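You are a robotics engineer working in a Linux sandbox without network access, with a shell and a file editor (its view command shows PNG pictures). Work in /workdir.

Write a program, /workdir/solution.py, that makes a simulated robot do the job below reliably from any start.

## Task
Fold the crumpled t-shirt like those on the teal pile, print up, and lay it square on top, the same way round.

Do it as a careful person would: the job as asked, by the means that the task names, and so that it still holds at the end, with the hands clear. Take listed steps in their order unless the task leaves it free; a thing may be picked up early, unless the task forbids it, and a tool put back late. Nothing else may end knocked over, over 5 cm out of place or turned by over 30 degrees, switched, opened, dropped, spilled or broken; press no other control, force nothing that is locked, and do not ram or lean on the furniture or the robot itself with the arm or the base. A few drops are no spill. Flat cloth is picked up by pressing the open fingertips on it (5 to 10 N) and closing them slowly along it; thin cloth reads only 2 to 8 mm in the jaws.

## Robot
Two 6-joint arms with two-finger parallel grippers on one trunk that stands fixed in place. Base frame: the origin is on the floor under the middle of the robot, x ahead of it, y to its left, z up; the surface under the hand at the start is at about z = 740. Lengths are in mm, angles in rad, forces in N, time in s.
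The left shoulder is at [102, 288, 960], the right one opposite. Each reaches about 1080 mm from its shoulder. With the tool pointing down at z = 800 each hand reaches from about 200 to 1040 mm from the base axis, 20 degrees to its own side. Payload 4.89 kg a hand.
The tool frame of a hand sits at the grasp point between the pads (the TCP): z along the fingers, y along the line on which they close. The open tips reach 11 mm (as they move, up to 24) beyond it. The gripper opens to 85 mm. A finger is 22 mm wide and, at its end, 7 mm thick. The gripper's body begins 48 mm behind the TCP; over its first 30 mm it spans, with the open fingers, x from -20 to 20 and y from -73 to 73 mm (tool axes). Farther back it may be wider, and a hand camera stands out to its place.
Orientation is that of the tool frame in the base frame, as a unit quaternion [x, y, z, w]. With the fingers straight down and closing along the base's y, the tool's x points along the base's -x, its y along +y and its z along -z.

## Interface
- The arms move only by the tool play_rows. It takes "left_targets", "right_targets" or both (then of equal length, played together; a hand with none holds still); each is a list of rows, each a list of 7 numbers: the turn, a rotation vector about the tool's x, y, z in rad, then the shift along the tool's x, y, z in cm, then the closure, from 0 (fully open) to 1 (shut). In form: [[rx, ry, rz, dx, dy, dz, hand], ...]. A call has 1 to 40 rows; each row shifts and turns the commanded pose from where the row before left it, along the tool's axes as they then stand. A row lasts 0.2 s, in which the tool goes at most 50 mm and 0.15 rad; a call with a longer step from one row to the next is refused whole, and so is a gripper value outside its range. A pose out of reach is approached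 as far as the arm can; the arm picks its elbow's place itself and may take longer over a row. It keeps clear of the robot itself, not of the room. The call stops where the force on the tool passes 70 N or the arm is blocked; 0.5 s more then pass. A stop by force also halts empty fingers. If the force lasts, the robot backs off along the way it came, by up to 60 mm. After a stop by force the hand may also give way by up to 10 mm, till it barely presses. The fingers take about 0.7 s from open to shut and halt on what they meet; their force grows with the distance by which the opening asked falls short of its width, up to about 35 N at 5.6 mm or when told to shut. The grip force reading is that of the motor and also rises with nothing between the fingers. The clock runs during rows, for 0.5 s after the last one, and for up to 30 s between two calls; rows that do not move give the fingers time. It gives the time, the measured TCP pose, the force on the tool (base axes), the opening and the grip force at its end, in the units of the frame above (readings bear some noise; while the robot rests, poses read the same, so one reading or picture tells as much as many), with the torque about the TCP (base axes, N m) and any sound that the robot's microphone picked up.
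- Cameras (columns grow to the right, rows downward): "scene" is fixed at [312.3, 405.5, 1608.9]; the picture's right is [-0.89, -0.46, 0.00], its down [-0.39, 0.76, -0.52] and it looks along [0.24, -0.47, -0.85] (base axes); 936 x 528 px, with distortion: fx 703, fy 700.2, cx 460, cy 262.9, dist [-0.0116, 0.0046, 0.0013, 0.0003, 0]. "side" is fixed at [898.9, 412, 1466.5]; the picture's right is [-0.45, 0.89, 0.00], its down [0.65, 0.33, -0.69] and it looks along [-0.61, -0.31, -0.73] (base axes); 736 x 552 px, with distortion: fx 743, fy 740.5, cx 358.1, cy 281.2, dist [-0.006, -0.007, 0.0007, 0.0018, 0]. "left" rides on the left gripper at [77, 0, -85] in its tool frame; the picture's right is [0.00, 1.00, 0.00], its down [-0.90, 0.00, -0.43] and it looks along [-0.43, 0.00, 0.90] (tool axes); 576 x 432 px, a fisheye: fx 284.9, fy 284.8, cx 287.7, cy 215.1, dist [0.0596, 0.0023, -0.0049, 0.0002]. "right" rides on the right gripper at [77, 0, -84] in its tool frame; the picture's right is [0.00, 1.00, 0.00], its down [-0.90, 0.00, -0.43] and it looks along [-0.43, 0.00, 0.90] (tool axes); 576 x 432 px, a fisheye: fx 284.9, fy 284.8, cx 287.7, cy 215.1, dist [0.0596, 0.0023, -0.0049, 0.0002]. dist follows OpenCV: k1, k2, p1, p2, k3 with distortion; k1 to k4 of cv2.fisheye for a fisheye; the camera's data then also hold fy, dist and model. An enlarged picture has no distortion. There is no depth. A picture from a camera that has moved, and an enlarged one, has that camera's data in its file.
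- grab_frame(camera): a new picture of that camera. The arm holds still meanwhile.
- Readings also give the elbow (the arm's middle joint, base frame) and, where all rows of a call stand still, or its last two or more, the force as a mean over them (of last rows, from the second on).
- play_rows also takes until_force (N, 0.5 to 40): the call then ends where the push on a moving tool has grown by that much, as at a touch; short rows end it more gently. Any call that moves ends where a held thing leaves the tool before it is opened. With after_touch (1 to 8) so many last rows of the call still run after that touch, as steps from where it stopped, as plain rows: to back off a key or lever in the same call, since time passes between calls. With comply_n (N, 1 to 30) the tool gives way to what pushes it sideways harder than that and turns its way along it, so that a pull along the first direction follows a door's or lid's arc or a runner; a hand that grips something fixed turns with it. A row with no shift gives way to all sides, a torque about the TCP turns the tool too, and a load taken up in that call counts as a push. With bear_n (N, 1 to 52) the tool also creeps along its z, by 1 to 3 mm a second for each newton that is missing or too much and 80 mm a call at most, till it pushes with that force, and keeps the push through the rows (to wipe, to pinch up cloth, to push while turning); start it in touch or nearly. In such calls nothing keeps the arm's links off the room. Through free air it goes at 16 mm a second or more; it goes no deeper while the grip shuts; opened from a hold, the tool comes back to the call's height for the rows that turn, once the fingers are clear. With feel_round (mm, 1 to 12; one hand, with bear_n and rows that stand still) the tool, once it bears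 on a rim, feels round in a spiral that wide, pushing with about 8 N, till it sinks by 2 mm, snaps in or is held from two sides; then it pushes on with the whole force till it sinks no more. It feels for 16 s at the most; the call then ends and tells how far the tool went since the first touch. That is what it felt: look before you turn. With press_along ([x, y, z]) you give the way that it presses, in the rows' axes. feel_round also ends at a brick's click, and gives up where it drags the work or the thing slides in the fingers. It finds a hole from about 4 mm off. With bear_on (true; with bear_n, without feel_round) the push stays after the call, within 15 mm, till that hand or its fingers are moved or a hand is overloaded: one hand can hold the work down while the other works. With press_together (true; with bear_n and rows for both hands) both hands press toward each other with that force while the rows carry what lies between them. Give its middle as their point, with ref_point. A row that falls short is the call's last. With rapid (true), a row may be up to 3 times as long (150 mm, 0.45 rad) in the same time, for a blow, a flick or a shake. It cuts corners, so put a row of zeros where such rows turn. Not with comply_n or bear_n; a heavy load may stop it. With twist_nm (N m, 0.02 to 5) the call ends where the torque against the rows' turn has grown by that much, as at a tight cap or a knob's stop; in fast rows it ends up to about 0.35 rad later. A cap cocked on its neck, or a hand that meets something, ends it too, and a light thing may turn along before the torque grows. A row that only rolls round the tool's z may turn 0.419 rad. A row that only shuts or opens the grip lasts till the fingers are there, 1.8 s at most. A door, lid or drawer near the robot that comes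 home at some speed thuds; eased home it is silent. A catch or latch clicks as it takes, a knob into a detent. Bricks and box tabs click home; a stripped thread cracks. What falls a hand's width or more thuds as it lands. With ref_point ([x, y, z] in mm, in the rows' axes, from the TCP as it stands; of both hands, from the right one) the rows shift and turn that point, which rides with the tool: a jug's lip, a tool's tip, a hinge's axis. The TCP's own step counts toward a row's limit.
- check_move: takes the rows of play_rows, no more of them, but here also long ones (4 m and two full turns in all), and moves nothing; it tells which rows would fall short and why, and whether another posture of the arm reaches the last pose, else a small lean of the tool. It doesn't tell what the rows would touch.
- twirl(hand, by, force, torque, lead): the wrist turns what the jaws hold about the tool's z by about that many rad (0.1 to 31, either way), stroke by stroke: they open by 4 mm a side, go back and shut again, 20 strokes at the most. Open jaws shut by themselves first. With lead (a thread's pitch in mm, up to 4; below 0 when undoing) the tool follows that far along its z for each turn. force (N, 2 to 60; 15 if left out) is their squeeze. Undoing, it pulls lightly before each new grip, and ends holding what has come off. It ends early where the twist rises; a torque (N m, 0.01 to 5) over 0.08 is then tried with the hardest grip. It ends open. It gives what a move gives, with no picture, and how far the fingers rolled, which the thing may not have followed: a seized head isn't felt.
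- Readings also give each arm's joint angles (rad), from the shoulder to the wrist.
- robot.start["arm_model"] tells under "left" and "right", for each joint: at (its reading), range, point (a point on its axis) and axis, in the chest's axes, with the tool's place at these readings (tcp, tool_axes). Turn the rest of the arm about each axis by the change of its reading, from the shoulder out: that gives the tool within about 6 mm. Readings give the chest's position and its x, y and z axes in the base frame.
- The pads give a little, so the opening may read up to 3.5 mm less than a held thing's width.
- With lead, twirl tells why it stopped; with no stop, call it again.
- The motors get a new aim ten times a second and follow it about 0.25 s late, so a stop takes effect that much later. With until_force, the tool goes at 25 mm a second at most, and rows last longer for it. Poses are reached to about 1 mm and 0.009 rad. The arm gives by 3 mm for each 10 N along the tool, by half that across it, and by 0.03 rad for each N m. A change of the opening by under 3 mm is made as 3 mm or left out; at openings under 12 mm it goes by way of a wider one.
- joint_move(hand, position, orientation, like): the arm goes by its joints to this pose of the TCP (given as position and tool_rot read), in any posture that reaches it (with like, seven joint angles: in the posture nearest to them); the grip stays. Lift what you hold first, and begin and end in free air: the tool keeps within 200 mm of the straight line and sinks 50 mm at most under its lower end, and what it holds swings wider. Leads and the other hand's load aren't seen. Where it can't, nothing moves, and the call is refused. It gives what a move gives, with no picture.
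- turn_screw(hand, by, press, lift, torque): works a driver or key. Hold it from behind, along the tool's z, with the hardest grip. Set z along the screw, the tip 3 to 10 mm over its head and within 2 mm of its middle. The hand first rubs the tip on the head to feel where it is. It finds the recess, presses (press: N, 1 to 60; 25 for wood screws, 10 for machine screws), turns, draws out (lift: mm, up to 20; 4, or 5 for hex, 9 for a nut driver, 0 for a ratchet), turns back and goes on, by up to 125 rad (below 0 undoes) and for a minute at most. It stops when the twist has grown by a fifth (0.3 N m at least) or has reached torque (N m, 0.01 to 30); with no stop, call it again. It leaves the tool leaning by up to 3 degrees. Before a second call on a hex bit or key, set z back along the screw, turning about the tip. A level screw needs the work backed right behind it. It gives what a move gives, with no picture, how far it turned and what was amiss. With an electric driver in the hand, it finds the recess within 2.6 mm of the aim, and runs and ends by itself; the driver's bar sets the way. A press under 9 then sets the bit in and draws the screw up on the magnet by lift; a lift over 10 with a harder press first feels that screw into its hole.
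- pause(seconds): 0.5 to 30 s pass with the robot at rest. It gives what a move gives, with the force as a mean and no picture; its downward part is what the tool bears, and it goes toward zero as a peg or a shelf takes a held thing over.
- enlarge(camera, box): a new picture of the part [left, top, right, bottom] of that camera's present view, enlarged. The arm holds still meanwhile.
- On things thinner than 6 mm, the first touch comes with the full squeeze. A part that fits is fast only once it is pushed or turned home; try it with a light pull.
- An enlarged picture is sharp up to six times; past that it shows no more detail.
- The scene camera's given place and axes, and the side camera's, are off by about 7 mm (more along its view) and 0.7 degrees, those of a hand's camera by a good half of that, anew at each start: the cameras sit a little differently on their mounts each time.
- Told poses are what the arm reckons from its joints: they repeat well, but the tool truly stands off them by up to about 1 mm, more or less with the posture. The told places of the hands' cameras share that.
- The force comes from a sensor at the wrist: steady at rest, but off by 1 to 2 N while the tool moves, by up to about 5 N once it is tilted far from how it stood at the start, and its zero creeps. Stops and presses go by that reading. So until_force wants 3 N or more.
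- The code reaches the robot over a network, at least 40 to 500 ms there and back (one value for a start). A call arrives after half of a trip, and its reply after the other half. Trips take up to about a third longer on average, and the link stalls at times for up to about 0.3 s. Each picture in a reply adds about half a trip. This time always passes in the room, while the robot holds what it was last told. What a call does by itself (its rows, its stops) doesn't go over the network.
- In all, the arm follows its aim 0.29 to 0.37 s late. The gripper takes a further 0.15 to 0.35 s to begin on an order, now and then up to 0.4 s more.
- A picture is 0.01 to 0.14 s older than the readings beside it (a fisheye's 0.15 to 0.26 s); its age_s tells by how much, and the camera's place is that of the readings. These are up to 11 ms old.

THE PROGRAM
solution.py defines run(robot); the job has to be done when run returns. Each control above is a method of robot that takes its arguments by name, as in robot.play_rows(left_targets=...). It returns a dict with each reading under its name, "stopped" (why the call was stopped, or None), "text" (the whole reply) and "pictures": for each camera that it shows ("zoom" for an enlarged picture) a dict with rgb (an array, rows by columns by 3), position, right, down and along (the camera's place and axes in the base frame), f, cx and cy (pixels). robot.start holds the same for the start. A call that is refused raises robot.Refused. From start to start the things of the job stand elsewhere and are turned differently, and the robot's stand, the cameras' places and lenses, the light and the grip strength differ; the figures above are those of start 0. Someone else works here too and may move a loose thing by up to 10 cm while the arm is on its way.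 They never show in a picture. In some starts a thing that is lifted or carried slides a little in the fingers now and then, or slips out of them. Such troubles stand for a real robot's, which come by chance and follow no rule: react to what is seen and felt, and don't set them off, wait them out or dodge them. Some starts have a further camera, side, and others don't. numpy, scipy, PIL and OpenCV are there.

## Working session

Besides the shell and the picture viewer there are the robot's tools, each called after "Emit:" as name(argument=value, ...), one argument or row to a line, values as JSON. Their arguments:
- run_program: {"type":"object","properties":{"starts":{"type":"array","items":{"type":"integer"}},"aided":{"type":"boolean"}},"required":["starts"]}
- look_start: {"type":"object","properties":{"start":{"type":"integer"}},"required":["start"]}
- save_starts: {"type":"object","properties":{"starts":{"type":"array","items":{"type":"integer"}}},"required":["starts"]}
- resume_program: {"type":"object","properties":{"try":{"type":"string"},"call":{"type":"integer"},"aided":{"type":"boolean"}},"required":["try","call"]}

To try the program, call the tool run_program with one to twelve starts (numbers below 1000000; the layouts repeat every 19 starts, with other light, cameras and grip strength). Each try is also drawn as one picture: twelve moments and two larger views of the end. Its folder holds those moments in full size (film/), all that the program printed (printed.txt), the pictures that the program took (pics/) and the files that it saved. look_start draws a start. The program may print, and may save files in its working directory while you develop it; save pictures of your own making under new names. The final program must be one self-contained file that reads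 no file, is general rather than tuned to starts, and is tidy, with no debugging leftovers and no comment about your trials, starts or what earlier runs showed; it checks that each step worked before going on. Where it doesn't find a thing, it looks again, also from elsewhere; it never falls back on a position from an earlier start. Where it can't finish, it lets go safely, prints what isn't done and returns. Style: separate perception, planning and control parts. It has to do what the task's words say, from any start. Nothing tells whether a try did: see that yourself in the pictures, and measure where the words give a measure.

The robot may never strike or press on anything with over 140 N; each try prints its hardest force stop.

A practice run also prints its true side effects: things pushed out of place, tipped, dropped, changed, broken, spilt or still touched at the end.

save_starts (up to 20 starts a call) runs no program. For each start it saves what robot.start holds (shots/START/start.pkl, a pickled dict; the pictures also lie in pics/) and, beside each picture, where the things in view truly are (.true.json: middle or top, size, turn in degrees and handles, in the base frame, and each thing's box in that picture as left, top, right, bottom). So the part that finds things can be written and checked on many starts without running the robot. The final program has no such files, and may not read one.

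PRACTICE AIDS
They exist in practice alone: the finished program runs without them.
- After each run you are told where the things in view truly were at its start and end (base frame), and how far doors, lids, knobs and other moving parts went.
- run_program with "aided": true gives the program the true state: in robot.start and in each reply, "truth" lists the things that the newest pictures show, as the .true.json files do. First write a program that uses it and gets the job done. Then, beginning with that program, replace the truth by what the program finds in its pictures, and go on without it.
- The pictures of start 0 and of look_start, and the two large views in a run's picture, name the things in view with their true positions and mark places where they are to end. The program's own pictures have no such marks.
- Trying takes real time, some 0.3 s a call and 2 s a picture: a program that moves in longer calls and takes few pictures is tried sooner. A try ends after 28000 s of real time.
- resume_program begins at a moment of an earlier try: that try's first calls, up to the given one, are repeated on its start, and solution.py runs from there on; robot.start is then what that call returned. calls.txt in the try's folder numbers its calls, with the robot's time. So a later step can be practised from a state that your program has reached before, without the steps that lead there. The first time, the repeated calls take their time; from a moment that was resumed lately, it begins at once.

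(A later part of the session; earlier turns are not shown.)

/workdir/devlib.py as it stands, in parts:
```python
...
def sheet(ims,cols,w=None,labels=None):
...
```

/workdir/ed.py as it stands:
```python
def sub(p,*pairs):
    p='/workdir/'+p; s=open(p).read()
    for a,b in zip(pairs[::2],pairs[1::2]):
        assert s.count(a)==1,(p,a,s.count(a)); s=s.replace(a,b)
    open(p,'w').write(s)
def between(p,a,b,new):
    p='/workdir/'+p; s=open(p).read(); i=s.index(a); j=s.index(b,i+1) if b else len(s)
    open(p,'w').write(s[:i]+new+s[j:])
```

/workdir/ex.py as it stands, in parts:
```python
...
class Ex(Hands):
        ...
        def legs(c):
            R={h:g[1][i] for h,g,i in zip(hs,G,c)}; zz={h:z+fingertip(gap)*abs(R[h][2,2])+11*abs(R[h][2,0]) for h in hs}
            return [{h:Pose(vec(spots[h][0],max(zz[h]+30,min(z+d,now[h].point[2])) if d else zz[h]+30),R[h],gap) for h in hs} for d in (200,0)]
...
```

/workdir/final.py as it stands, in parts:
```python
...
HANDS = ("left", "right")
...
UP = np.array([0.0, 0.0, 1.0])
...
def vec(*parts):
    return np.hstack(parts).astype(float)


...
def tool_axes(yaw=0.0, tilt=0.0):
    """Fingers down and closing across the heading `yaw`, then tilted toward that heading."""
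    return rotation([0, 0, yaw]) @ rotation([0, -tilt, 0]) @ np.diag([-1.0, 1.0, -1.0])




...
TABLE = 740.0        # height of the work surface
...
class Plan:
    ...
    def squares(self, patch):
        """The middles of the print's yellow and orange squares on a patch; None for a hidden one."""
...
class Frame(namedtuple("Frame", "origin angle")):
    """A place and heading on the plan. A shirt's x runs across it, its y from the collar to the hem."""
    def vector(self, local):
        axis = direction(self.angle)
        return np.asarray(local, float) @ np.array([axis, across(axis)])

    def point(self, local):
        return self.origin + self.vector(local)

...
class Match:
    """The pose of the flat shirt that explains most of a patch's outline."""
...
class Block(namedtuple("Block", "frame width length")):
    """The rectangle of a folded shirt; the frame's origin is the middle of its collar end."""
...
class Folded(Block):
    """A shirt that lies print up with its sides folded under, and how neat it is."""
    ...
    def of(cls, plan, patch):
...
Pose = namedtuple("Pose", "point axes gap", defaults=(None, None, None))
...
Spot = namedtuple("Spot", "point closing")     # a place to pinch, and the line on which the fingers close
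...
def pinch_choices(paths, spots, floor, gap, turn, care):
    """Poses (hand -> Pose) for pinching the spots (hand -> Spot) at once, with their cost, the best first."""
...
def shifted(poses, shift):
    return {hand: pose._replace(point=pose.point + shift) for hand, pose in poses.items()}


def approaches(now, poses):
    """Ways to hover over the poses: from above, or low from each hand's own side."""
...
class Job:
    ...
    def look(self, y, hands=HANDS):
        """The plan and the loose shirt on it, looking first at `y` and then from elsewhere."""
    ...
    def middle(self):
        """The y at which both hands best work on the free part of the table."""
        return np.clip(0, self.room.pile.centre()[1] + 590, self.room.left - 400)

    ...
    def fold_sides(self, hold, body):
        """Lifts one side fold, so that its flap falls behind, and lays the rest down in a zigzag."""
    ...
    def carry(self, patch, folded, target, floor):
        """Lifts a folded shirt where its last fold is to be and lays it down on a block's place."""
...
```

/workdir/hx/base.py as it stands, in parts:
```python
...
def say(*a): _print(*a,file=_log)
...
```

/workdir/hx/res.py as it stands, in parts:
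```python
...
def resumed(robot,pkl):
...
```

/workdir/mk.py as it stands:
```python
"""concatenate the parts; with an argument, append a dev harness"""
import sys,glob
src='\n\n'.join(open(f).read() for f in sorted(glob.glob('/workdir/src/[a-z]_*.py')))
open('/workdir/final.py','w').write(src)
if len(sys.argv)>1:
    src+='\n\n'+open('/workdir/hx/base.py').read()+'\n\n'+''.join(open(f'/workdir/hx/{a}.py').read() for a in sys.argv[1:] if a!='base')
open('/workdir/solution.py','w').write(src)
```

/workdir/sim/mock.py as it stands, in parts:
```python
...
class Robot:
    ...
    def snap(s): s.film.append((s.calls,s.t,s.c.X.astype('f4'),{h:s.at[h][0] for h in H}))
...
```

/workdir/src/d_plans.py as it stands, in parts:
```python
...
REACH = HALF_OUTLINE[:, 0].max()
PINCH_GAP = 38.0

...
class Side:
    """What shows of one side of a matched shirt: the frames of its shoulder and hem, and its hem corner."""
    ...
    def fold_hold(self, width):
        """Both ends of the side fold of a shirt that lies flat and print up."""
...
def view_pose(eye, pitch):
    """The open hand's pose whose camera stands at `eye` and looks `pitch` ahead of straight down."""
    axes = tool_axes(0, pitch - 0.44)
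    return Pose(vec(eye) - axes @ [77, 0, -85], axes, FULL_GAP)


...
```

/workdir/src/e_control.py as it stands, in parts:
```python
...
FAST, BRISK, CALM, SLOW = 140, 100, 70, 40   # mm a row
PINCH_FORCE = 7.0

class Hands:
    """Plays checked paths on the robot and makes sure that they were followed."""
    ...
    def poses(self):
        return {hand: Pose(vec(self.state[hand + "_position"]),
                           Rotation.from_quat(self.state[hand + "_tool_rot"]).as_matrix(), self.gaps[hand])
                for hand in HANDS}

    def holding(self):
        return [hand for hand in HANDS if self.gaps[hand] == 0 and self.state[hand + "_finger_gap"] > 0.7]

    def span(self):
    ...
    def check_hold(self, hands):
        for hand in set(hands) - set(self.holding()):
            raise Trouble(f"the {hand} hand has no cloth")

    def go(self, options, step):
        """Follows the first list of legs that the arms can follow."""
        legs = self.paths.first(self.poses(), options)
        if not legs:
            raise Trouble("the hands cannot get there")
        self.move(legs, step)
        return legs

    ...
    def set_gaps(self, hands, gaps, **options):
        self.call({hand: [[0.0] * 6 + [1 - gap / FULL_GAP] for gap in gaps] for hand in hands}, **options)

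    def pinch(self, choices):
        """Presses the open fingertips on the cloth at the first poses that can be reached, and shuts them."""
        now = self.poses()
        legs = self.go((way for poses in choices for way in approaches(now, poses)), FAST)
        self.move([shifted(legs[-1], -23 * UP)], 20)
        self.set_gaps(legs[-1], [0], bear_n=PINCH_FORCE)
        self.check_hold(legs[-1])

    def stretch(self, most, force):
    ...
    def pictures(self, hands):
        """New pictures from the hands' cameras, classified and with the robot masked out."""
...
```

```bash
cd /workdir && grep -E "RESULT|keys|trial n" runs/010_start12/log.txt | cut -c1-230; python3 - <<'EOF'
import cv2,glob,numpy as np
from devlib import sheet
d='runs/010_start12/'
ims=[]
for h in('left','right'):
    for t in ['a0','a1','a2','a3','a4']:
        im=cv2.imread(d+f'x_{t}_{h}.jpg')[130:380,150:430]; im=(255*(im/255.)**.6).astype('u1'); cv2.putText(im,t+h,(3,15),0,.5,(0,255,255),1); ims.append(im)
for h in('left','right'):
    for t in 'bcdef':
        im=cv2.imread(d+f'x_{t}_{h}.jpg')[130:380,150:430]; im=(255*(im/255.)**.6).astype('u1'); cv2.putText(im,t+h,(3,15),0,.5,(0,255,255),1); ims.append(im)
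cv2.imwrite('v/a.png',sheet(ims,5))
EOF
```

```text
start keys ['stopped', 'text', 'clock', 'left_position', 'left_tool_rot', 'left_contact_force', 'left_ft_torque', 'left_finger_gap', 'left_grip_force', 'left_joint angles', 'left_elbow', 'right_position', 'right_tool_rot', 'right_
#1 trial n5 real 509 clk 82.1  l[617, 282, 792] F[0.6, 0.2, 0.3] gap 38.4 gf 0.0 r[626, -285, 795] F[0.0, 0.3, 0.3] gap 38.4 gf 0.0
#2 trial n2 real 513 clk 83.3  l[618, 282, 769] F[0.2, -0.7, 0.0] gap 38.4 gf 0.0 r[627, -282, 769] F[0.1, 0.0, 0.3] gap 38.4 gf 0.0
#3 trial n1 real 517 clk 84.3  l[618, 282, 766] F[0.1, -1.0, 0.2] gap 38.4 gf 0.0 r[627, -283, 767] F[0.6, 0.2, 1.0] gap 38.4 gf 0.0
#6 trial n1 real 550 clk 90.6  l[619, 282, 766] F[0.1, -1.6, 7.1] gap 25.2 gf 1.7 r[628, -282, 766] F[0.6, 0.0, 7.2] gap 25.6 gf 0.0
#9 trial n1 real 563 clk 92.5  l[619, 282, 766] F[-0.8, -0.5, 7.2] gap 15.6 gf 0.8 r[628, -283, 766] F[1.1, 1.9, 7.4] gap 16.3 gf 0.8
#12 trial n1 real 578 clk 94.4  l[618, 282, 766] F[-0.4, -0.6, 7.2] gap 6.5 gf 2.6 r[628, -282, 766] F[0.6, 0.7, 7.7] gap 7.9 gf 3.8
#15 trial n1 real 626 clk 100.6  l[618, 282, 766] F[0.1, -0.5, 6.9] gap 6.5 gf 2.5 r[628, -282, 766] F[0.7, 0.0, 7.3] gap 7.6 gf 2.8
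RESULT a 38 1 7 [6.5, 7.6]
#18 trial n1 real 639 clk 102.5  l[618, 282, 765] F[0.2, -0.4, 3.0] gap 38.4 gf 0.1 r[628, -282, 766] F[-0.7, 0.3, 1.0] gap 37.6 gf 0.2
#19 trial n1 real 645 clk 104.3  l[618, 281, 804] F[0.1, -0.4, -0.8] gap 38.4 gf 0.1 r[628, -282, 804] F[0.3, 0.1, 0.6] gap 37.6 gf 0.1
#20 trial n5 real 647 clk 106.4  l[758, 285, 793] F[-0.5, -0.3, 0.2] gap 38.4 gf 0.0 r[665, -108, 792] F[0.0, 0.2, 0.8] gap 37.6 gf 0.0
#21 trial n2 real 649 clk 107.6  l[757, 284, 769] F[0.1, -0.3, 0.0] gap 38.4 gf 0.0 r[664, -107, 770] F[0.2, 0.5, 0.8] gap 37.6 gf 0.0
#22 trial n8 real 725 clk 121.0  l[758, 284, 766] F[0.9, -0.3, 5.9] gap 4.3 gf 3.3 r[665, -107, 766] F[-1.1, 0.4, 6.5] gap 2.4 gf 23.2
RESULT b 38 8 7 [4.3, 2.4]
#25 trial n1 real 739 clk 123.0  l[757, 284, 765] F[1.1, 0.0, 3.6] gap 38.4 gf 0.1 r[665, -108, 765] F[-1.0, 0.4, 4.3] gap 37.9 gf 0.1
#26 trial n1 real 743 clk 123.9  l[757, 284, 803] F[0.5, -0.1, -0.6] gap 38.4 gf 0.1 r[664, -108, 803] F[-0.1, 0.4, 0.4] gap 38.4 gf 0.0
#27 trial n5 real 750 clk 126.8  l[868, 286, 789] F[0.0, -0.2, -0.2] gap 60.4 gf 0.1 r[767, -264, 790] F[0.0, 0.7, 0.4] gap 60.4 gf 0.0
#28 trial n2 real 756 clk 128.8  l[867, 287, 766] F[0.1, -0.1, 0.4] gap 60.4 gf 0.2 r[767, -266, 766] F[-0.3, 0.1, 0.8] gap 60.4 gf 0.1
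#29 trial n1 real 789 clk 134.6  l[868, 286, 768] F[0.5, -0.6, 7.9] gap 4.8 gf 22.7 r[768, -266, 766] F[-0.9, 0.5, 6.7] gap 6.0 gf 4.9
RESULT c 60 1 7 [4.8, 6.0]
#32 trial n1 real 806 clk 137.3  l[867, 286, 765] F[-0.3, -0.2, 0.4] gap 60.8 gf 0.1 r[768, -266, 764] F[0.0, 0.0, 0.8] gap 60.4 gf 0.1
#33 trial n1 real 812 clk 138.5  l[867, 286, 804] F[0.0, -0.4, -0.6] gap 60.8 gf 0.0 r[768, -266, 803] F[1.0, 0.2, 0.6] gap 60.4 gf 0.0
#34 trial n8 real 814 clk 142.0  l[621, 161, 788] F[0.0, -0.2, -0.2] gap 60.8 gf 0.1 r[763, -56, 788] F[0.2, -0.4, 0.3] gap 60.4 gf 0.1
#35 trial n2 real 816 clk 143.2  l[619, 162, 766] F[0.8, -0.4, 0.2] gap 60.8 gf 0.1 r[764, -56, 766] F[0.3, -0.4, 0.6] gap 60.4 gf 0.1
#36 trial n8 real 871 clk 153.5  l[620, 162, 766] F[-1.7, 0.0, 8.6] gap 5.2 gf 5.1 r[764, -55, 766] F[0.8, 0.6, 6.0] gap 6.0 gf 2.6
RESULT d 60 8 7 [5.2, 6.0]
#39 trial n1 real 884 clk 155.8  l[619, 162, 763] F[0.2, 0.0, 0.0] gap 60.0 gf 0.0 r[764, -56, 763] F[0.0, -0.1, 1.0] gap 60.4 gf 0.0
#40 trial n1 real 888 clk 156.7  l[620, 162, 804] F[0.5, 0.3, -0.8] gap 60.4 gf 0.1 r[763, -56, 803] F[0.6, 0.3, 0.6] gap 60.4 gf 0.0
#41 trial n5 real 891 clk 159.0  l[779, 164, 780] F[0.5, 0.3, 0.1] gap 85.2 gf 0.1 r[496, -171, 782] F[0.6, 1.2, 0.7] gap 85.2 gf 0.0
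#42 trial n2 real 896 clk 160.1  l[781, 165, 758] F[0.1, 0.1, 0.1] gap 85.2 gf 0.2 r[495, -171, 758] F[0.4, -0.1, 1.1] gap 85.2 gf 0.0
#43 trial n1 real 921 clk 164.7  l[780, 165, 766] F[1.4, -0.8, 7.8] gap 5.2 gf 23.1 r[496, -170, 768] F[-0.6, 0.2, 7.5] gap 4.0 gf 22.5
RESULT e 85 1 7 [5.2, 4.0]
#46 trial n1 real 935 clk 167.2  l[780, 165, 763] F[0.1, 0.3, 0.0] gap 85.2 gf 0.1 r[495, -170, 764] F[0.3, 0.7, 1.1] gap 85.2 gf 0.1
#47 trial n1 real 938 clk 168.1  l[780, 165, 804] F[0.5, -0.3, -0.4] gap 85.2 gf 0.1 r[496, -170, 804] F[-0.3, 0.5, -0.1] gap 85.2 gf 0.0
#48 trial n5 real 941 clk 170.4  l[890, 166, 780] F[0.1, -0.4, 0.3] gap 85.2 gf 0.0 r[815, -175, 780] F[-0.3, 0.2, 0.7] gap 85.2 gf 0.1
#49 trial n2 real 944 clk 171.6  l[890, 167, 758] F[0.4, 0.0, 0.0] gap 85.2 gf 0.0 r[815, -174, 758] F[0.4, 0.5, 1.0] gap 85.2 gf 0.1
#50 trial n10 real 997 clk 179.7  l[890, 165, 766] F[-0.4, -4.3, 8.0] gap 6.8 gf 15.8 r[816, -174, 769] F[1.4, 3.3, 7.2] gap 6.5 gf 22.9
RESULT f 85 10 7 [6.8, 6.5]
#53 trial n1 real 1014 clk 182.4  l[890, 167, 763] F[0.4, -0.6, -0.1] gap 85.2 gf 0.0 r[816, -175, 765] F[0.1, 0.4, 1.2] gap 85.2 gf 0.1
#54 trial n1 real 1020 clk 184.2  l[890, 167, 803] F[0.1, -0.5, -0.2] gap 85.2 gf 0.1 r[815, -174, 804] F[-0.6, 0.4, 1.4] gap 85.2 gf 0.1
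```

View /workdir/v/a.png

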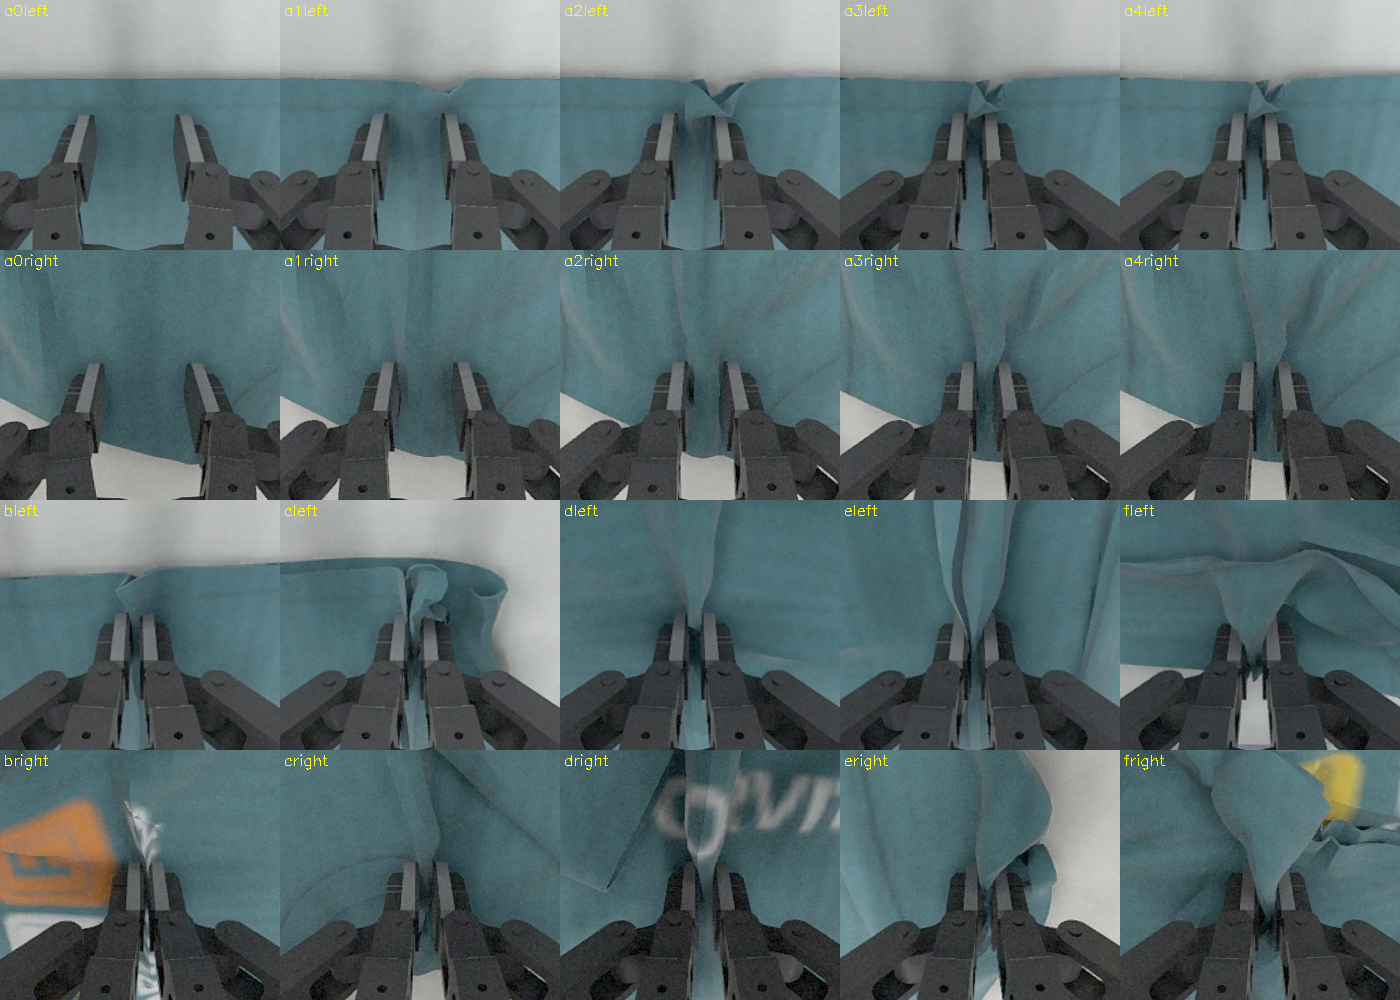

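```bash
cd /workdir && python3 - <<'EOF'
from ed import *
sub('src/d_plans.py','PINCH_GAP = 38.0','PINCH_GAP = 48.0')
sub('src/e_control.py','''        self.set_gaps(legs[-1], [0], bear_n=PINCH_FORCE)
        self.check_hold(legs[-1])
''','''        empty = list(legs[-1])
        for gap in (PINCH_GAP, 62, 75):
            self.set_gaps(empty, [0.72 * gap, 0.48 * gap, 13, 0], bear_n=PINCH_FORCE)
            empty = [hand for hand in empty if hand not in self.holding()]
            if not empty or gap == 75:
                break
            now = self.poses()
            self.move([{hand: Pose(now[hand].point + 15 * UP) for hand in empty}], 20)
            self.set_gaps(empty, [gap + 14])
            self.move([{hand: Pose(now[hand].point) for hand in empty}], 20)
        self.check_hold(legs[-1])
''')
EOF
cat > hx/exp3.py <<'EOF'
def truth(job,tag):
    r=snap(job); say(tag,[{k:t.get(k) for k in('centre','size','own_corners','neck','lies_open')} for t in r.get('truth',[])[:1]])
def bench(job,length): return Block(Frame(vec(max(job.room.front+60,420)+length,job.middle()),math.pi/2),284,length)
def close(job,c):
    H=job.hands; H.go(([{'left':view_pose((x,c[1]+30,1250),math.atan2(c[0]-x,500)+.1),'right':Pose(vec(420,-520,1250),tool_axes())}] for x in (c[0]-100,c[0]-200,400)),FAST); H.pictures(['left'])
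_om_=Hands.move
FILM=[False]
def move(s,legs,step):
    _om_(s,legs,step)
    if FILM[0]: snap(FILM[0]); snap(FILM[0],'side')
Hands.move=move
def run(robot):
    job,plan,patch=resumed(robot,'009_start12/p042.pkl'); H=job.hands
    m=Match(patch,plan.squares(patch))
    sides=[Side(m,g) for g in (1,-1)]; hold=[h for h in (s.fold_hold(284) for s in sides) if h][0]
    FILM[0]=job
    job.fold_sides(hold,patch.centre); plan,patch=job.look(job.middle()); f=Folded.of(plan,patch); truth(job,'strip')
    job.carry(patch,f,bench(job,364),TABLE); plan,patch=job.look(job.middle()); Folded.of(plan,patch); truth(job,'packet'); close(job,patch.centre)
EOF
python3 mk.py res exp3
```

```text
(no output)
```

Emit:
resume_program(
  try="009_start12",
  call=42,
  aided=true,
)

```text
start 12: the program crashed; ended at 99 s after 11 calls; force stops 0; side effects: none; picture: runs/011_start12/film.png
truly, at the start (base frame, mm): teal t-shirt middle [535.0, -89.0, 781.0], its own corners (two of the hem, then the upper outer ends) [[395.0, -59.0, 742.0], [533.0, -71.0, 741.0], [457.0, -174.0, 743.0], [458.0, -17.0, 741.0]], the middle of its top edge [675.0, -84.0, 749.0], 13% lying open; folded teal t-shirt middle [452.0, -624.0, 769.0], turned -89.0 degrees; folded teal t-shirt middle [469.0, -619.0, 749.0], turned -91.0 degrees
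truly, at the end (base frame, mm): teal t-shirt middle [411.0, -232.0, 770.0], its own corners (two of the hem, then the upper outer ends) [[441.0, 128.0, 743.0], [362.0, 94.0, 751.0], [368.0, -396.0, 741.0], [476.0, -348.0, 741.0]], the middle of its top edge [399.0, -496.0, 793.0], 27% lying open
Traceback (most recent call last):
  File "solution.py", line 1273, in run
    job.fold_sides(hold,patch.centre); plan,patch=job.look(job.middle()); f=Folded.of(plan,patch); truth(job,'strip')
    ~~~~~~~~~~~~~~^^^^^^^^^^^^^^^^^^^
  File "solution.py", line 1211, in f
    def f(s,*a,**k): say('DO',name); return o(s,*a,**k)
                                            ~^^^^^^^^^^
  File "solution.py", line 1062, in fold_sides
    self.hands.stretch(hold.span + 40, 4)
    ~~~~~~~~~~~~~~~~~~^^^^^^^^^^^^^^^^^^^
  File "solution.py", line 901, in stretch
    self.check_hold(HANDS)
    ~~~~~~~~~~~~~~~^^^^^^^
  File "solution.py", line 851, in check_hold
    raise Trouble(f"the {hand} hand has no cloth")
<run_path>.Trouble: the left hand has no cloth
```

```bash
cd /workdir && cut -c1-250 runs/011_start12/log.txt | tail -n +2; cat > sn.py <<'EOF'
"""sn.py dir cols width [glob] : sheet of the snaps"""
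import cv2,glob,sys,numpy as np
from devlib import sheet
d=sys.argv[1]; w=int(sys.argv[3]); ims=[]
for f in sorted(glob.glob(d+'/'+(sys.argv[4] if len(sys.argv)>4 else 's*.jpg'))):
    im=cv2.imread(f); im=cv2.resize(im,(w,int(w*im.shape[0]/im.shape[1])),interpolation=cv2.INTER_AREA); im=(255*(im/255.)**.7).astype('u1'); cv2.putText(im,f.split('/')[-1][:-4],(3,15),0,.5,(0,255,255),1); ims.append(im)
h=max(i.shape[0] for i in ims); ims=[cv2.copyMakeBorder(i,0,h-i.shape[0],0,0,0) for i in ims]
cv2.imwrite('v/a.png',sheet(ims,int(sys.argv[2])))
EOF
```

```text
match 1175 up True area 267993.0 ['hc', 'shc']
DO fold_sides
#1 fold_sides/pinch n5 real 4 clk 82.1  l[615, 287, 791] F[0.2, 0.1, 0.4] gap 48.0 gf 0.0 r[602, -288, 792] F[0.0, 0.0, 0.1] gap 48.4 gf 0.1
#4 fold_sides/pinch n2 real 9 clk 83.8  l[616, 286, 768] F[0.4, -0.6, 0.7] gap 48.0 gf 0.2 r[605, -286, 768] F[-0.1, 0.0, 1.1] gap 48.4 gf 0.2
#7 fold_sides/pinch n4 real 58 clk 93.3  l[616, 287, 766] F[0.9, -0.5, 6.7] gap 5.2 gf 4.0 r[605, -286, 766] F[-0.7, 0.2, 7.6] gap 4.8 gf 3.9
#8 fold_sides n6 real 75 clk 96.1  l[429, 286, 1291] F[0.0, -1.0, -1.0] gap 4.8 gf 2.8 r[432, -290, 1292] F[-0.4, 0.5, 0.1] gap 4.3 gf 3.2
#11 fold_sides/stretch n3 real 91 clk 98.9 stopped in row 3 (right hand): the force on the tool changed by as muc l[430, 314, 1291] F[-0.2, -0.1, -0.4] gap 0.0 gf 17.6 r[432, -318, 1291] F[-0.3, 1.2, 0.8] gap 3.1 gf 0.1
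```

View /workdir/runs/011_start12/film.png

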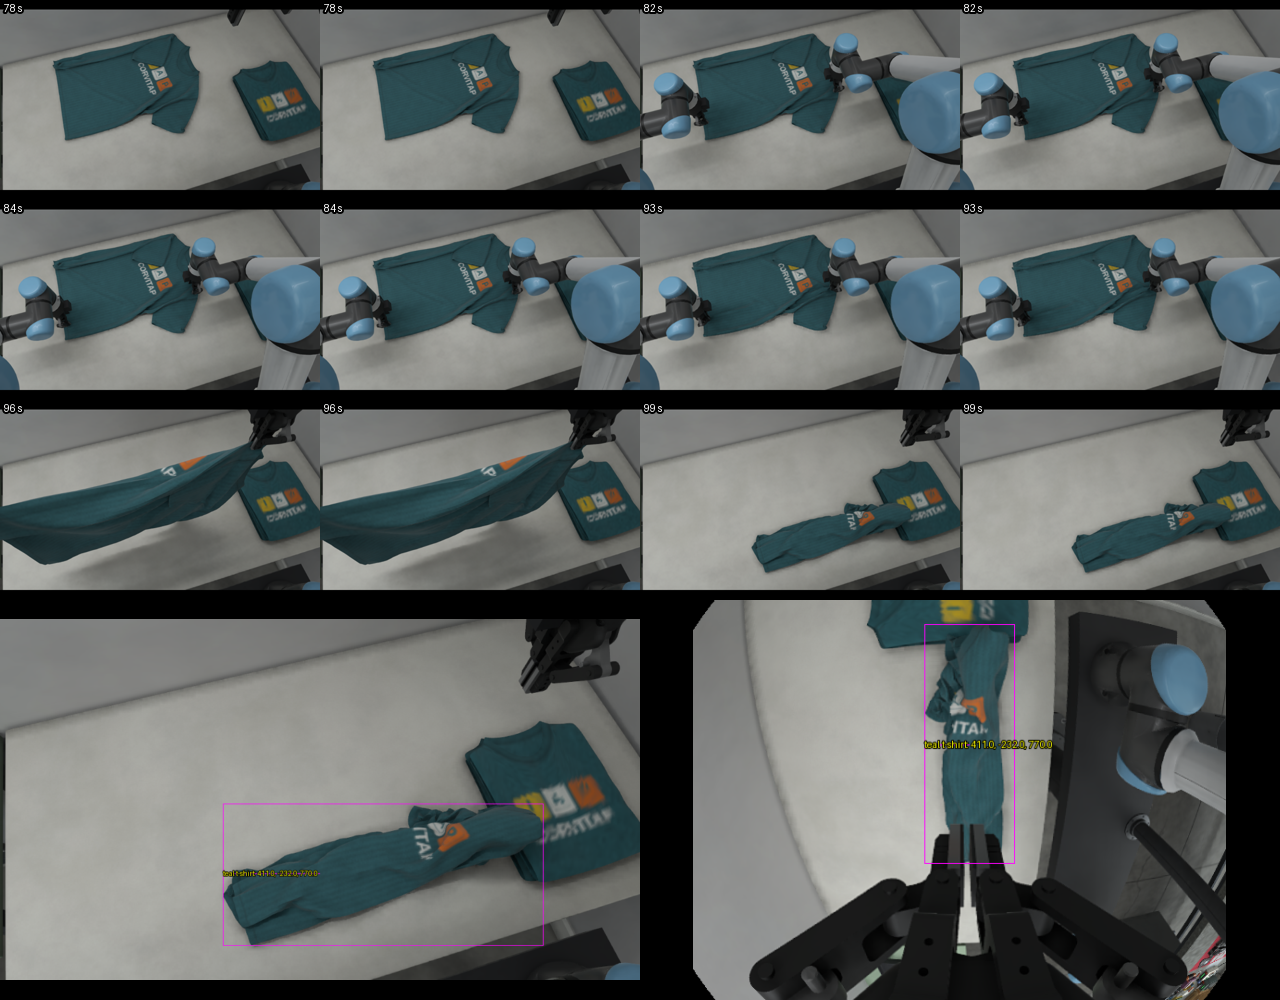

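```bash
cd /workdir && cat > hx/exp2.py <<'EOF'
def run(robot):
    job,plan,patch=resumed(robot,'009_start12/p042.pkl'); H=job.hands
    m=Match(patch,plan.squares(patch)); fr=m.frame
    near=np.sign(fr.vector([1,0])[0])*-1
    def trial(tag,sl,sr,gap,rows,after):
        spots={'left':Spot(fr.point([near*sl[0],sl[1]]),fr.vector(sl[2])),'right':Spot(fr.point([near*sr[0],sr[1]]),fr.vector(sr[2]))}
        now=H.poses()
        legs=H.go((w for _,p in pinch_choices(job.paths,spots,TABLE,gap,0,4) for w in approaches(now,p)),FAST)
        H.move([shifted(legs[-1],-23*UP)],20)
        H.set_gaps(HANDS,rows,bear_n=7); say(H.state['text'][:900] if tag=='a' else '')
        for a in after:
            if a=='up': H.move([shifted(H.poses(),8*UP)],20)
            else: H.set_gaps(HANDS,a); say('   after',a)
        H.set_gaps(HANDS,[gap]); H.move([shifted(H.poses(),40*UP)],46)
    X,Y=[1,0],[0,1]
    trial('a',(140,640,X),(140,75,X),48,[34,23,13,0],[[0],[3.5,0],'up',[3.5,0]])
    trial('b',(0,640,X),(0,300,X),48,[34,23,13,0],['up',[0],[3.5],[0]])
    trial('c',(-110,640,X),(0,90,X),48,[26,0],[[1.5,0],[6,0]])
    trial('d',(140,520,Y),(150,300,Y),60,[0],[[3.5,0]])
EOF
python3 mk.py res exp2
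```

```text
(no output)
```

Emit:
resume_program(
  try="009_start12",
  call=42,
)

```text
start 12: the program ran to its end; ended at 162 s after 31 calls; force stops 0; side effects: none; picture: runs/012_start12/film.png
truly, at the start (base frame, mm): teal t-shirt middle [535.0, -89.0, 781.0], its own corners (two of the hem, then the upper outer ends) [[395.0, -59.0, 742.0], [533.0, -71.0, 741.0], [457.0, -174.0, 743.0], [458.0, -17.0, 741.0]], the middle of its top edge [675.0, -84.0, 749.0], 13% lying open; folded teal t-shirt middle [452.0, -624.0, 769.0], turned -89.0 degrees; folded teal t-shirt middle [469.0, -619.0, 749.0], turned -91.0 degrees
truly, at the end (base frame, mm): teal t-shirt middle [725.0, -33.0, 746.0], its own corners (two of the hem, then the upper outer ends) [[893.0, 313.0, 762.0], [575.0, 299.0, 742.0], [439.0, -155.0, 754.0], [758.0, -199.0, 756.0]], the middle of its top edge [739.0, -328.0, 742.0], 75% lying open
```

```bash
cd /workdir && cut -c1-250 runs/012_start12/log.txt | tail -n +2 | sed -E 's/F\[[-0-9.]+, [-0-9.]+, /Fz /g; s/\[[0-9]+, -?[0-9]+, /z/g'
```

```text
match 1175 up True area 267993.0 ['hc', 'shc']
#1 trial n5 real 3 clk 82.0  lz791] Fz 0.3] gap 48.0 gf 0.0 rz792] Fz 0.2] gap 48.4 gf 0.1
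#2 trial n2 real 6 clk 83.2  lz768] Fz 0.1] gap 48.0 gf 0.2 rz767] Fz 0.2] gap 48.4 gf 0.0
#3 trial n4 real 52 clk 91.6  lz766] Fz 6.6] gap 5.2 gf 3.0 rz766] Fz 7.9] gap 4.3 gf 6.4
clock: 91.6
left_position: [618.3, 281.9, 766.3]
left_tool_rot: [0.701, 0.713, 0.002, 0.002]
left_contact_force: [0.9, -1.0, 6.6]
left_mean force: [0.45, -0.84, 7.06]
left_ft_torque: [0.04, -0.01, 0.0]
left_finger_gap: 5.2
left_grip_force: 3.0
left_joint angles: [0.007, 0.553, 0.0, 1.946, 2.505, 1.571, -1.545]
left_elbow: [283.0, 410.9, 1321.8]
right_position: [627.5, -283.5, 766.3]
right_tool_rot: [0.703, 0.712, -0.002, -0.001]
right_contact_force: [-0.3, 0.0, 7.9]
right_mean force: [0.03, 0.31, 7.31]
right_ft_torque: [0.0, 0.04, -0.03]
right_finger_gap: 4.3
right_grip_force: 6.4
right_joint angles: [0.005, 0.569, 0.0, 1.911, 2.477, 1.574, 1.564]
right_elbow: [288.9, -412.1, 1318.1]
left joints allow a turn about the tool's z of: [1.396, -4.538]
right joints allow a turn about the tool's z of: [1.396, -4.538]
chest position: [-0.3, 0.1, 960.0]
chest axes: [[1.0, 0.0, 0.0003], [0.0, 1.0,
#4 trial n1 real 57 clk 92.5  lz766] Fz 6.5] gap 5.2 gf 2.7 rz766] Fz 7.7] gap 4.3 gf 6.6
   after [0]
#5 trial n2 real 71 clk 94.7  lz767] Fz 2.6] gap 3.6 gf 22.9 rz767] Fz 1.9] gap 3.6 gf 23.1
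   after [3.5, 0]
#6 trial n1 real 81 clk 95.7  lz771] Fz -0.5] gap 3.6 gf 23.1 rz771] Fz 1.0] gap 3.6 gf 22.5
#7 trial n2 real 99 clk 97.0  lz771] Fz -0.6] gap 3.6 gf 22.2 rz771] Fz 0.7] gap 3.6 gf 23.3
   after [3.5, 0]
#8 trial n1 real 114 clk 99.2  lz771] Fz -0.6] gap 48.8 gf 0.0 rz771] Fz 1.0] gap 48.0 gf 0.0
#9 trial n1 real 117 clk 100.2  lz811] Fz -0.5] gap 48.8 gf 0.1 rz812] Fz -0.1] gap 48.0 gf 0.1
#10 trial n3 real 119 clk 102.7  lz792] Fz -0.3] gap 48.8 gf 0.2 rz791] Fz 0.7] gap 48.0 gf 0.0
#11 trial n2 real 125 clk 104.8  lz766] Fz -0.1] gap 48.8 gf 0.0 rz768] Fz 1.1] gap 48.0 gf 0.1
#12 trial n4 real 194 clk 115.3  lz766] Fz 7.4] gap 4.3 gf 22.1 rz766] Fz 6.7] gap 4.3 gf 6.4

#13 trial n1 real 204 clk 116.3  lz770] Fz -0.1] gap 4.0 gf 22.8 rz771] Fz 0.5] gap 4.0 gf 5.1
#14 trial n1 real 215 clk 117.2  lz770] Fz -0.4] gap 4.0 gf 22.9 rz771] Fz 0.3] gap 4.0 gf 4.7
   after [0]
#15 trial n1 real 239 clk 119.9  lz770] Fz 0.1] gap 4.8 gf 4.4 rz771] Fz 0.3] gap 3.1 gf 14.2
   after [3.5]
#16 trial n1 real 246 clk 121.3  lz770] Fz -0.1] gap 4.0 gf 22.8 rz771] Fz 0.4] gap 3.1 gf 22.6
   after [0]
#17 trial n1 real 252 clk 122.9  lz770] Fz 0.0] gap 48.4 gf 0.0 rz771] Fz 0.4] gap 48.0 gf 0.2
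#18 trial n1 real 256 clk 123.8  lz810] Fz -1.1] gap 48.4 gf 0.0 rz811] Fz 0.5] gap 48.0 gf 0.0
#19 trial n2 real 258 clk 125.2  lz792] Fz -0.3] gap 48.4 gf 0.1 rz792] Fz 1.4] gap 48.0 gf 0.1
#20 trial n2 real 263 clk 126.4  lz767] Fz 0.2] gap 48.4 gf 0.0 rz766] Fz 1.0] gap 48.0 gf 0.1
#21 trial n2 real 305 clk 133.5  lz768] Fz 6.9] gap 4.8 gf 4.7 rz767] Fz 7.1] gap 6.5 gf 4.7

#22 trial n2 real 386 clk 144.4  lz768] Fz 6.6] gap 4.8 gf 4.6 rz767] Fz 7.0] gap 6.5 gf 4.6
   after [1.5, 0]
#23 trial n2 real 399 clk 146.4  lz768] Fz 1.7] gap 3.1 gf 22.7 rz767] Fz 3.3] gap 3.6 gf 23.2
   after [6, 0]
#24 trial n1 real 408 clk 148.1  lz767] Fz 0.0] gap 48.0 gf 0.1 rz766] Fz 0.7] gap 48.4 gf 0.1
#25 trial n1 real 414 clk 149.1  lz802] Fz -0.8] gap 48.0 gf 0.0 rz804] Fz 0.9] gap 48.8 gf 0.2
#26 trial n5 real 419 clk 151.3  lz789] Fz -0.5] gap 60.0 gf 0.0 rz789] Fz 0.8] gap 60.8 gf 0.1
#27 trial n2 real 423 clk 152.5  lz766] Fz 0.3] gap 60.0 gf 0.2 rz765] Fz 0.8] gap 60.8 gf 0.1
#28 trial n1 real 443 clk 156.1  lz766] Fz 6.0] gap 4.3 gf 23.1 rz766] Fz 7.1] gap 4.0 gf 22.9

#29 trial n2 real 459 clk 158.7  lz768] Fz 0.0] gap 4.0 gf 22.8 rz768] Fz 1.4] gap 4.0 gf 23.0
   after [3.5, 0]
#30 trial n1 real 468 clk 160.7  lz767] Fz -0.4] gap 60.4 gf 0.1 rz767] Fz 1.1] gap 60.8 gf 0.1
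#31 trial n1 real 473 clk 161.7  lz803] Fz -0.9] gap 60.4 gf 0.1 rz802] Fz -0.1] gap 60.8 gf 0.0
```

```bash
cd /workdir && python3 - <<'EOF'
from ed import *
sub('src/e_control.py','''            self.set_gaps(empty, [0.72 * gap, 0.48 * gap, 13, 0], bear_n=PINCH_FORCE)
''','''            self.set_gaps(empty, [0.7 * gap, 0.4 * gap, 0], bear_n=PINCH_FORCE)
            self.set_gaps(empty, [3.5, 0])
''')
sub('hx/exp3.py','''    FILM[0]=job
''','''    FILM[0]=None
    _st=H.stretch
    def st(*a): _st(*a); FILM[0]=job; snap(job); snap(job,'side')
    H.stretch=st
    _rl=H.release
    def rl(*a): _rl(*a); FILM[0]=None
    H.release=rl
''')
EOF
python3 mk.py res exp3
```

```text
(no output)
```

Emit:
resume_program(
  try="009_start12",
  call=42,
  aided=true,
)

```text
start 12: the program crashed; ended at 149 s after 31 calls; force stops 0; side effects: shop tee is still touched; picture: runs/013_start12/film.png
truly, at the start (base frame, mm): teal t-shirt middle [535.0, -89.0, 781.0], its own corners (two of the hem, then the upper outer ends) [[395.0, -59.0, 742.0], [533.0, -71.0, 741.0], [457.0, -174.0, 743.0], [458.0, -17.0, 741.0]], the middle of its top edge [675.0, -84.0, 749.0], 13% lying open; folded teal t-shirt middle [452.0, -624.0, 769.0], turned -89.0 degrees; folded teal t-shirt middle [469.0, -619.0, 749.0], turned -91.0 degrees
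truly, at the end (base frame, mm): teal t-shirt middle [640.0, 120.0, 769.0], its own corners (two of the hem, then the upper outer ends) [[685.0, 196.0, 742.0], [625.0, 149.0, 742.0], [721.0, 58.0, 748.0], [705.0, 153.0, 790.0]], the middle of its top edge [784.0, 162.0, 746.0], 20% lying open
Traceback (most recent call last):
  File "solution.py", line 1281, in run
    job.carry(patch,f,bench(job,364),TABLE); plan,patch=job.look(job.middle()); Folded.of(plan,patch); truth(job,'packet'); close(job,patch.centre)
    ~~~~~~~~~^^^^^^^^^^^^^^^^^^^^^^^^^^^^^^
  File "solution.py", line 1212, in f
    def f(s,*a,**k): say('DO',name); return o(s,*a,**k)
                                            ~^^^^^^^^^^
  File "solution.py", line 1080, in carry
    self.hands.go(lays(line_of(self.hands.poses()).eased(2), target, floor), SLOW)
    ~~~~~~~~~~~~~^^^^^^^^^^^^^^^^^^^^^^^^^^^^^^^^^^^^^^^^^^^^^^^^^^^^^^^^^^^^^^^^^
  File "solution.py", line 1236, in go
    try: return _og(s,options,step)
                ~~~^^^^^^^^^^^^^^^^
  File "solution.py", line 858, in go
    self.move(legs, step)
    ~~~~~~~~~^^^^^^^^^^^^
  File "solution.py", line 1266, in move
    _om_(s,legs,step)
    ~~~~^^^^^^^^^^^^^
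  File "solution.py", line 847, in move
    self.check_hold(held)
    ~~~~~~~~~~~~~~~^^^^^^
  File "solution.py", line 851, in check_hold
    raise Trouble(f"the {hand} hand has no cloth")
<run_path>.Trouble: the right hand has no cloth
```

```bash
cd /workdir && cut -c1-250 runs/013_start12/log.txt | tail -n +2; python3 sn.py runs/013_start12 4 400
```

```text
match 1175 up True area 267993.0 ['hc', 'shc']
DO fold_sides
#1 fold_sides/pinch n5 real 3 clk 82.1  l[615, 287, 791] F[0.2, -0.3, 0.0] gap 48.0 gf 0.0 r[603, -287, 792] F[0.1, -0.1, 0.2] gap 48.4 gf 0.1
#2 fold_sides/pinch n2 real 6 clk 83.3  l[616, 286, 768] F[0.3, -0.4, 0.2] gap 48.0 gf 0.2 r[604, -287, 768] F[0.2, 0.3, 0.0] gap 48.4 gf 0.0
#3 fold_sides/pinch n3 real 46 clk 91.2  l[616, 286, 766] F[0.6, -1.2, 6.1] gap 5.2 gf 5.6 r[605, -287, 766] F[-0.3, 0.0, 7.8] gap 3.6 gf 23.0
#4 fold_sides/pinch n2 real 76 clk 97.7  l[617, 286, 767] F[0.9, -0.5, 1.3] gap 5.2 gf 5.4 r[605, -287, 767] F[0.1, 0.6, 3.5] gap 3.6 gf 22.7
#5 fold_sides n6 real 89 clk 99.7  l[428, 288, 1290] F[0.6, -0.7, -0.8] gap 4.8 gf 4.9 r[426, -286, 1289] F[0.6, 0.6, -0.3] gap 3.1 gf 22.3
#6 st/stretch n3 real 99 clk 101.9 stopped in row 3 (left hand): the force on the tool changed by as much l[427, 314, 1290] F[-0.1, -2.9, -1.2] gap 4.8 gf 5.3 r[425, -312, 1290] F[0.5, 3.2, -0.5] gap 3.1 gf 22.7
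#9 fold_sides n9 real 114 clk 105.0  l[734, 312, 1069] F[0.1, -2.8, 0.2] gap 4.8 gf 5.5 r[734, -311, 1069] F[0.2, 2.8, 0.8] gap 3.1 gf 22.3
#12 fold_sides n9 real 132 clk 108.0  l[462, 310, 776] F[-1.5, -0.8, -0.8] gap 4.8 gf 4.8 r[459, -313, 779] F[2.5, 3.0, 0.7] gap 3.1 gf 22.6
#15 rl/release n1 real 142 clk 110.7  l[462, 310, 776] F[-1.2, 1.7, -0.6] gap 48.4 gf 0.1 r[460, -313, 778] F[1.7, 1.6, 0.7] gap 48.4 gf 0.1
#16 rl/release n3 real 143 clk 112.9  l[448, 311, 882] F[-1.9, 1.5, -1.6] gap 48.4 gf 0.0 r[445, -314, 884] F[1.3, 0.6, -0.1] gap 48.4 gf 0.0
#19 look/travel n4 real 146 clk 116.0  l[410, 238, 1397] F[0.1, -0.4, 0.0] gap 85.2 gf 0.1 r[410, -240, 1398] F[0.5, 0.5, -0.1] gap 85.2 gf 0.1
#21 pictures ('left', 'right')
folded [586. -27.] -0.1 w 271 l 653 off 5 jut 9 box 0.93
strip [{'centre': [586.0, -45.0, 750.0], 'size': None, 'own_corners': [[663.0, 300.0, 742.0], [506.0, 251.0, 755.0], [604.0, -219.0, 753.0], [548.0, -144.0, 741.0]], 'neck': [612.0, -348.0, 742.0], 'lies_open': 0.51}]
DO carry
#23 carry/pinch n6 real 154 clk 120.0  l[711, 12, 793] F[1.7, -1.2, 0.1] gap 48.4 gf 0.0 r[464, 10, 788] F[0.3, -0.4, 0.9] gap 48.4 gf 0.1
#24 carry/pinch n2 real 163 clk 122.0  l[710, 10, 771] F[2.2, -1.3, 1.5] gap 48.4 gf 0.1 r[469, 10, 768] F[0.2, 0.3, 1.2] gap 48.4 gf 0.1
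#25 carry/pinch n3 real 215 clk 129.8  l[709, 9, 769] F[1.2, -1.1, 6.9] gap 7.2 gf 6.7 r[469, 9, 768] F[-0.2, -1.1, 7.5] gap 3.6 gf 22.8
#26 carry/pinch n2 real 277 clk 137.2  l[709, 9, 770] F[1.5, -1.3, 1.8] gap 5.5 gf 22.7 r[469, 10, 769] F[0.5, 0.5, 2.5] gap 5.2 gf 4.6
#27 carry n12 real 323 clk 141.2  l[540, 92, 1186] F[0.1, -0.3, -1.5] gap 5.2 gf 22.5 r[542, -145, 1187] F[-0.5, -0.2, 0.1] gap 4.3 gf 3.0
#28 st/stretch n2 real 333 clk 143.0 stopped in row 2 (right hand): the held thing left the tool; the comma l[539, 121, 1185] F[0.5, -0.1, -1.9] gap 4.8 gf 22.8 r[543, -174, 1187] F[-0.2, 0.1, 0.6] gap 3.1 gf 0.1
#31 carry n21 real 370 clk 148.5  l[437, 147, 777] F[-2.6, 3.2, -1.7] gap 4.8 gf 22.7 r[438, -146, 777] F[3.0, 2.3, 0.0] gap 0.0 gf 18.1
WHY carry {}
```

View /workdir/v/a.png

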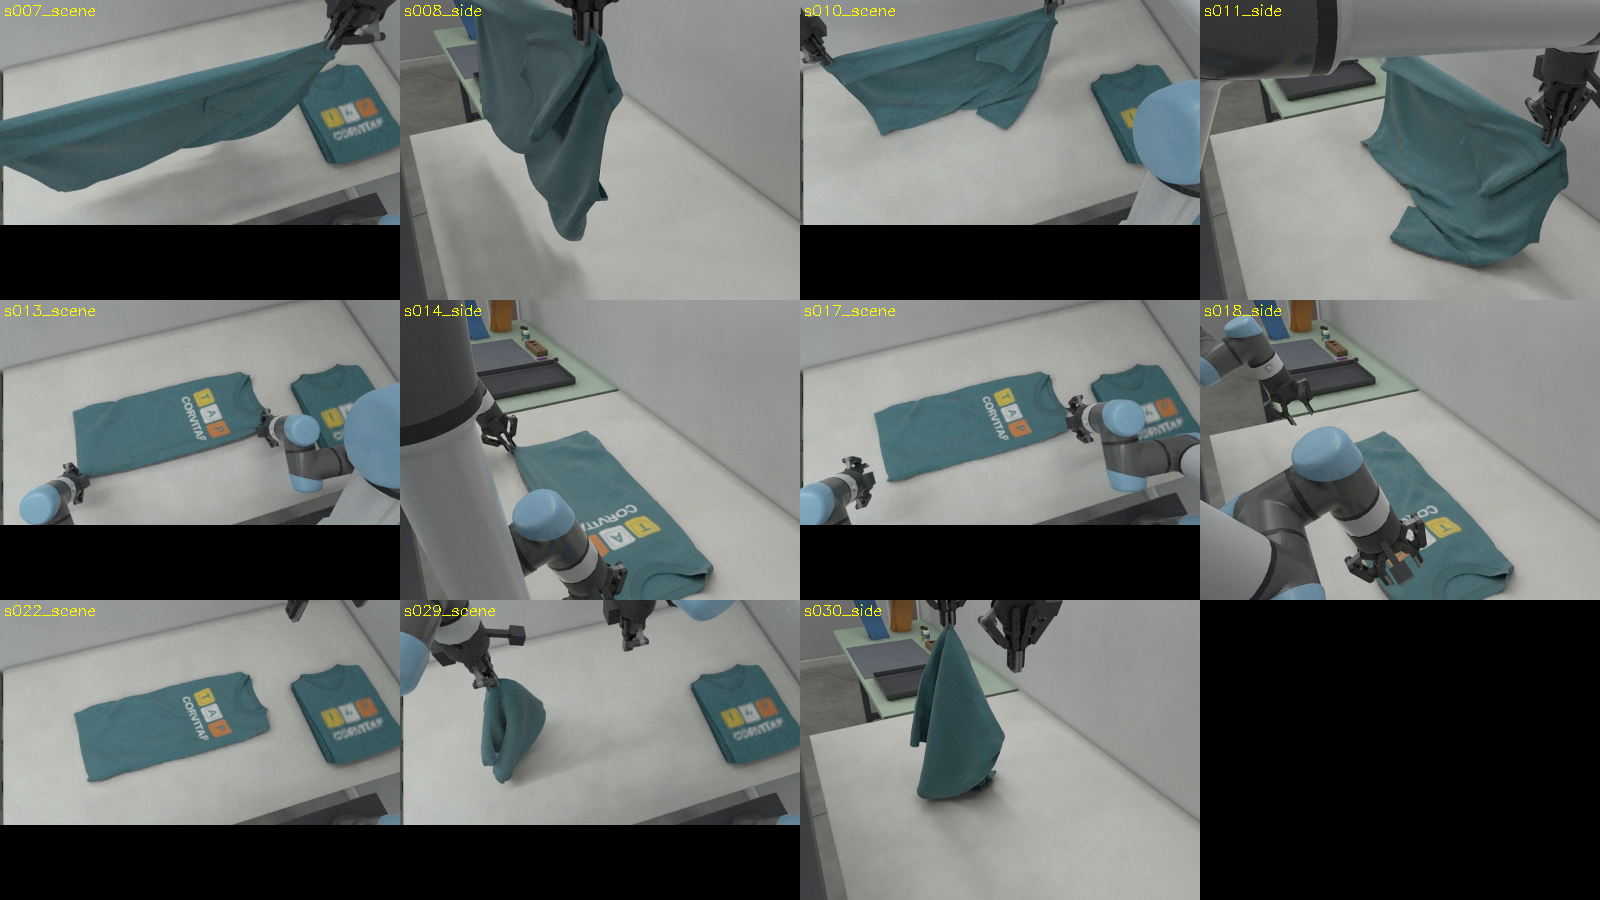

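```bash
cd /workdir && python3 - <<'EOF'
from ed import *
sub('src/e_control.py','''            self.set_gaps(empty, [3.5, 0])
''','')
sub('src/e_control.py','''        self.check_hold(legs[-1])

''','''        self.check_hold(legs[-1])
        self.tighten()

    def tighten(self):
        """Shuts again those fingers that have halted on the soft cloth before they squeezed it."""
        for gap in (6, 4, 6, 8):
            weak = [hand for hand in self.holding() if self.state[hand + "_grip_force"] < FIRM_GRIP]
            if weak:
                self.set_gaps(weak, [gap, 0])

''')
sub('src/e_control.py','PINCH_FORCE = 7.0','PINCH_FORCE, FIRM_GRIP = 7.0, 12.0')
sub('src/e_control.py','''        return [hand for hand in HANDS if self.gaps[hand] == 0 and self.state[hand + "_finger_gap"] > 0.7]''',
'''        return [hand for hand in HANDS if self.gaps[hand] == 0
                and self.state[hand + "_finger_gap"] > 0.7 and self.state[hand + "_grip_force"] > 0.8]''')
s=open('hx/exp3.py').read()
s=s.replace('''    job,plan,patch=resumed(robot,'009_start12/p042.pkl'); H=job.hands
    m=Match(patch,plan.squares(patch))
    sides=[Side(m,g) for g in (1,-1)]; hold=[h for h in (s.fold_hold(284) for s in sides) if h][0]
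''','''    job,plan,patch=resumed(robot,'013_start12/p021.pkl'); H=job.hands
''').replace('''job.fold_sides(hold,patch.centre); plan,patch=job.look(job.middle()); f=Folded.of(plan,patch); truth(job,'strip')''','f=Folded.of(plan,patch)')
open('hx/exp4.py','w').write(s)
EOF
python3 mk.py res exp4; tail -15 runs/013_start12/calls.txt
```

```text
59 113.1 s grab_frame
60 113.3 s grab_frame
61 116.0 s play_rows
62 116.2 s grab_frame
63 116.5 s grab_frame
64 116.8 s grab_frame
65 120.0 s play_rows
66 122.0 s play_rows
67 129.8 s play_rows
68 137.2 s play_rows
69 141.2 s play_rows
70 143.0 s play_rows
71 143.2 s grab_frame
72 143.5 s grab_frame
73 148.5 s play_rows
```

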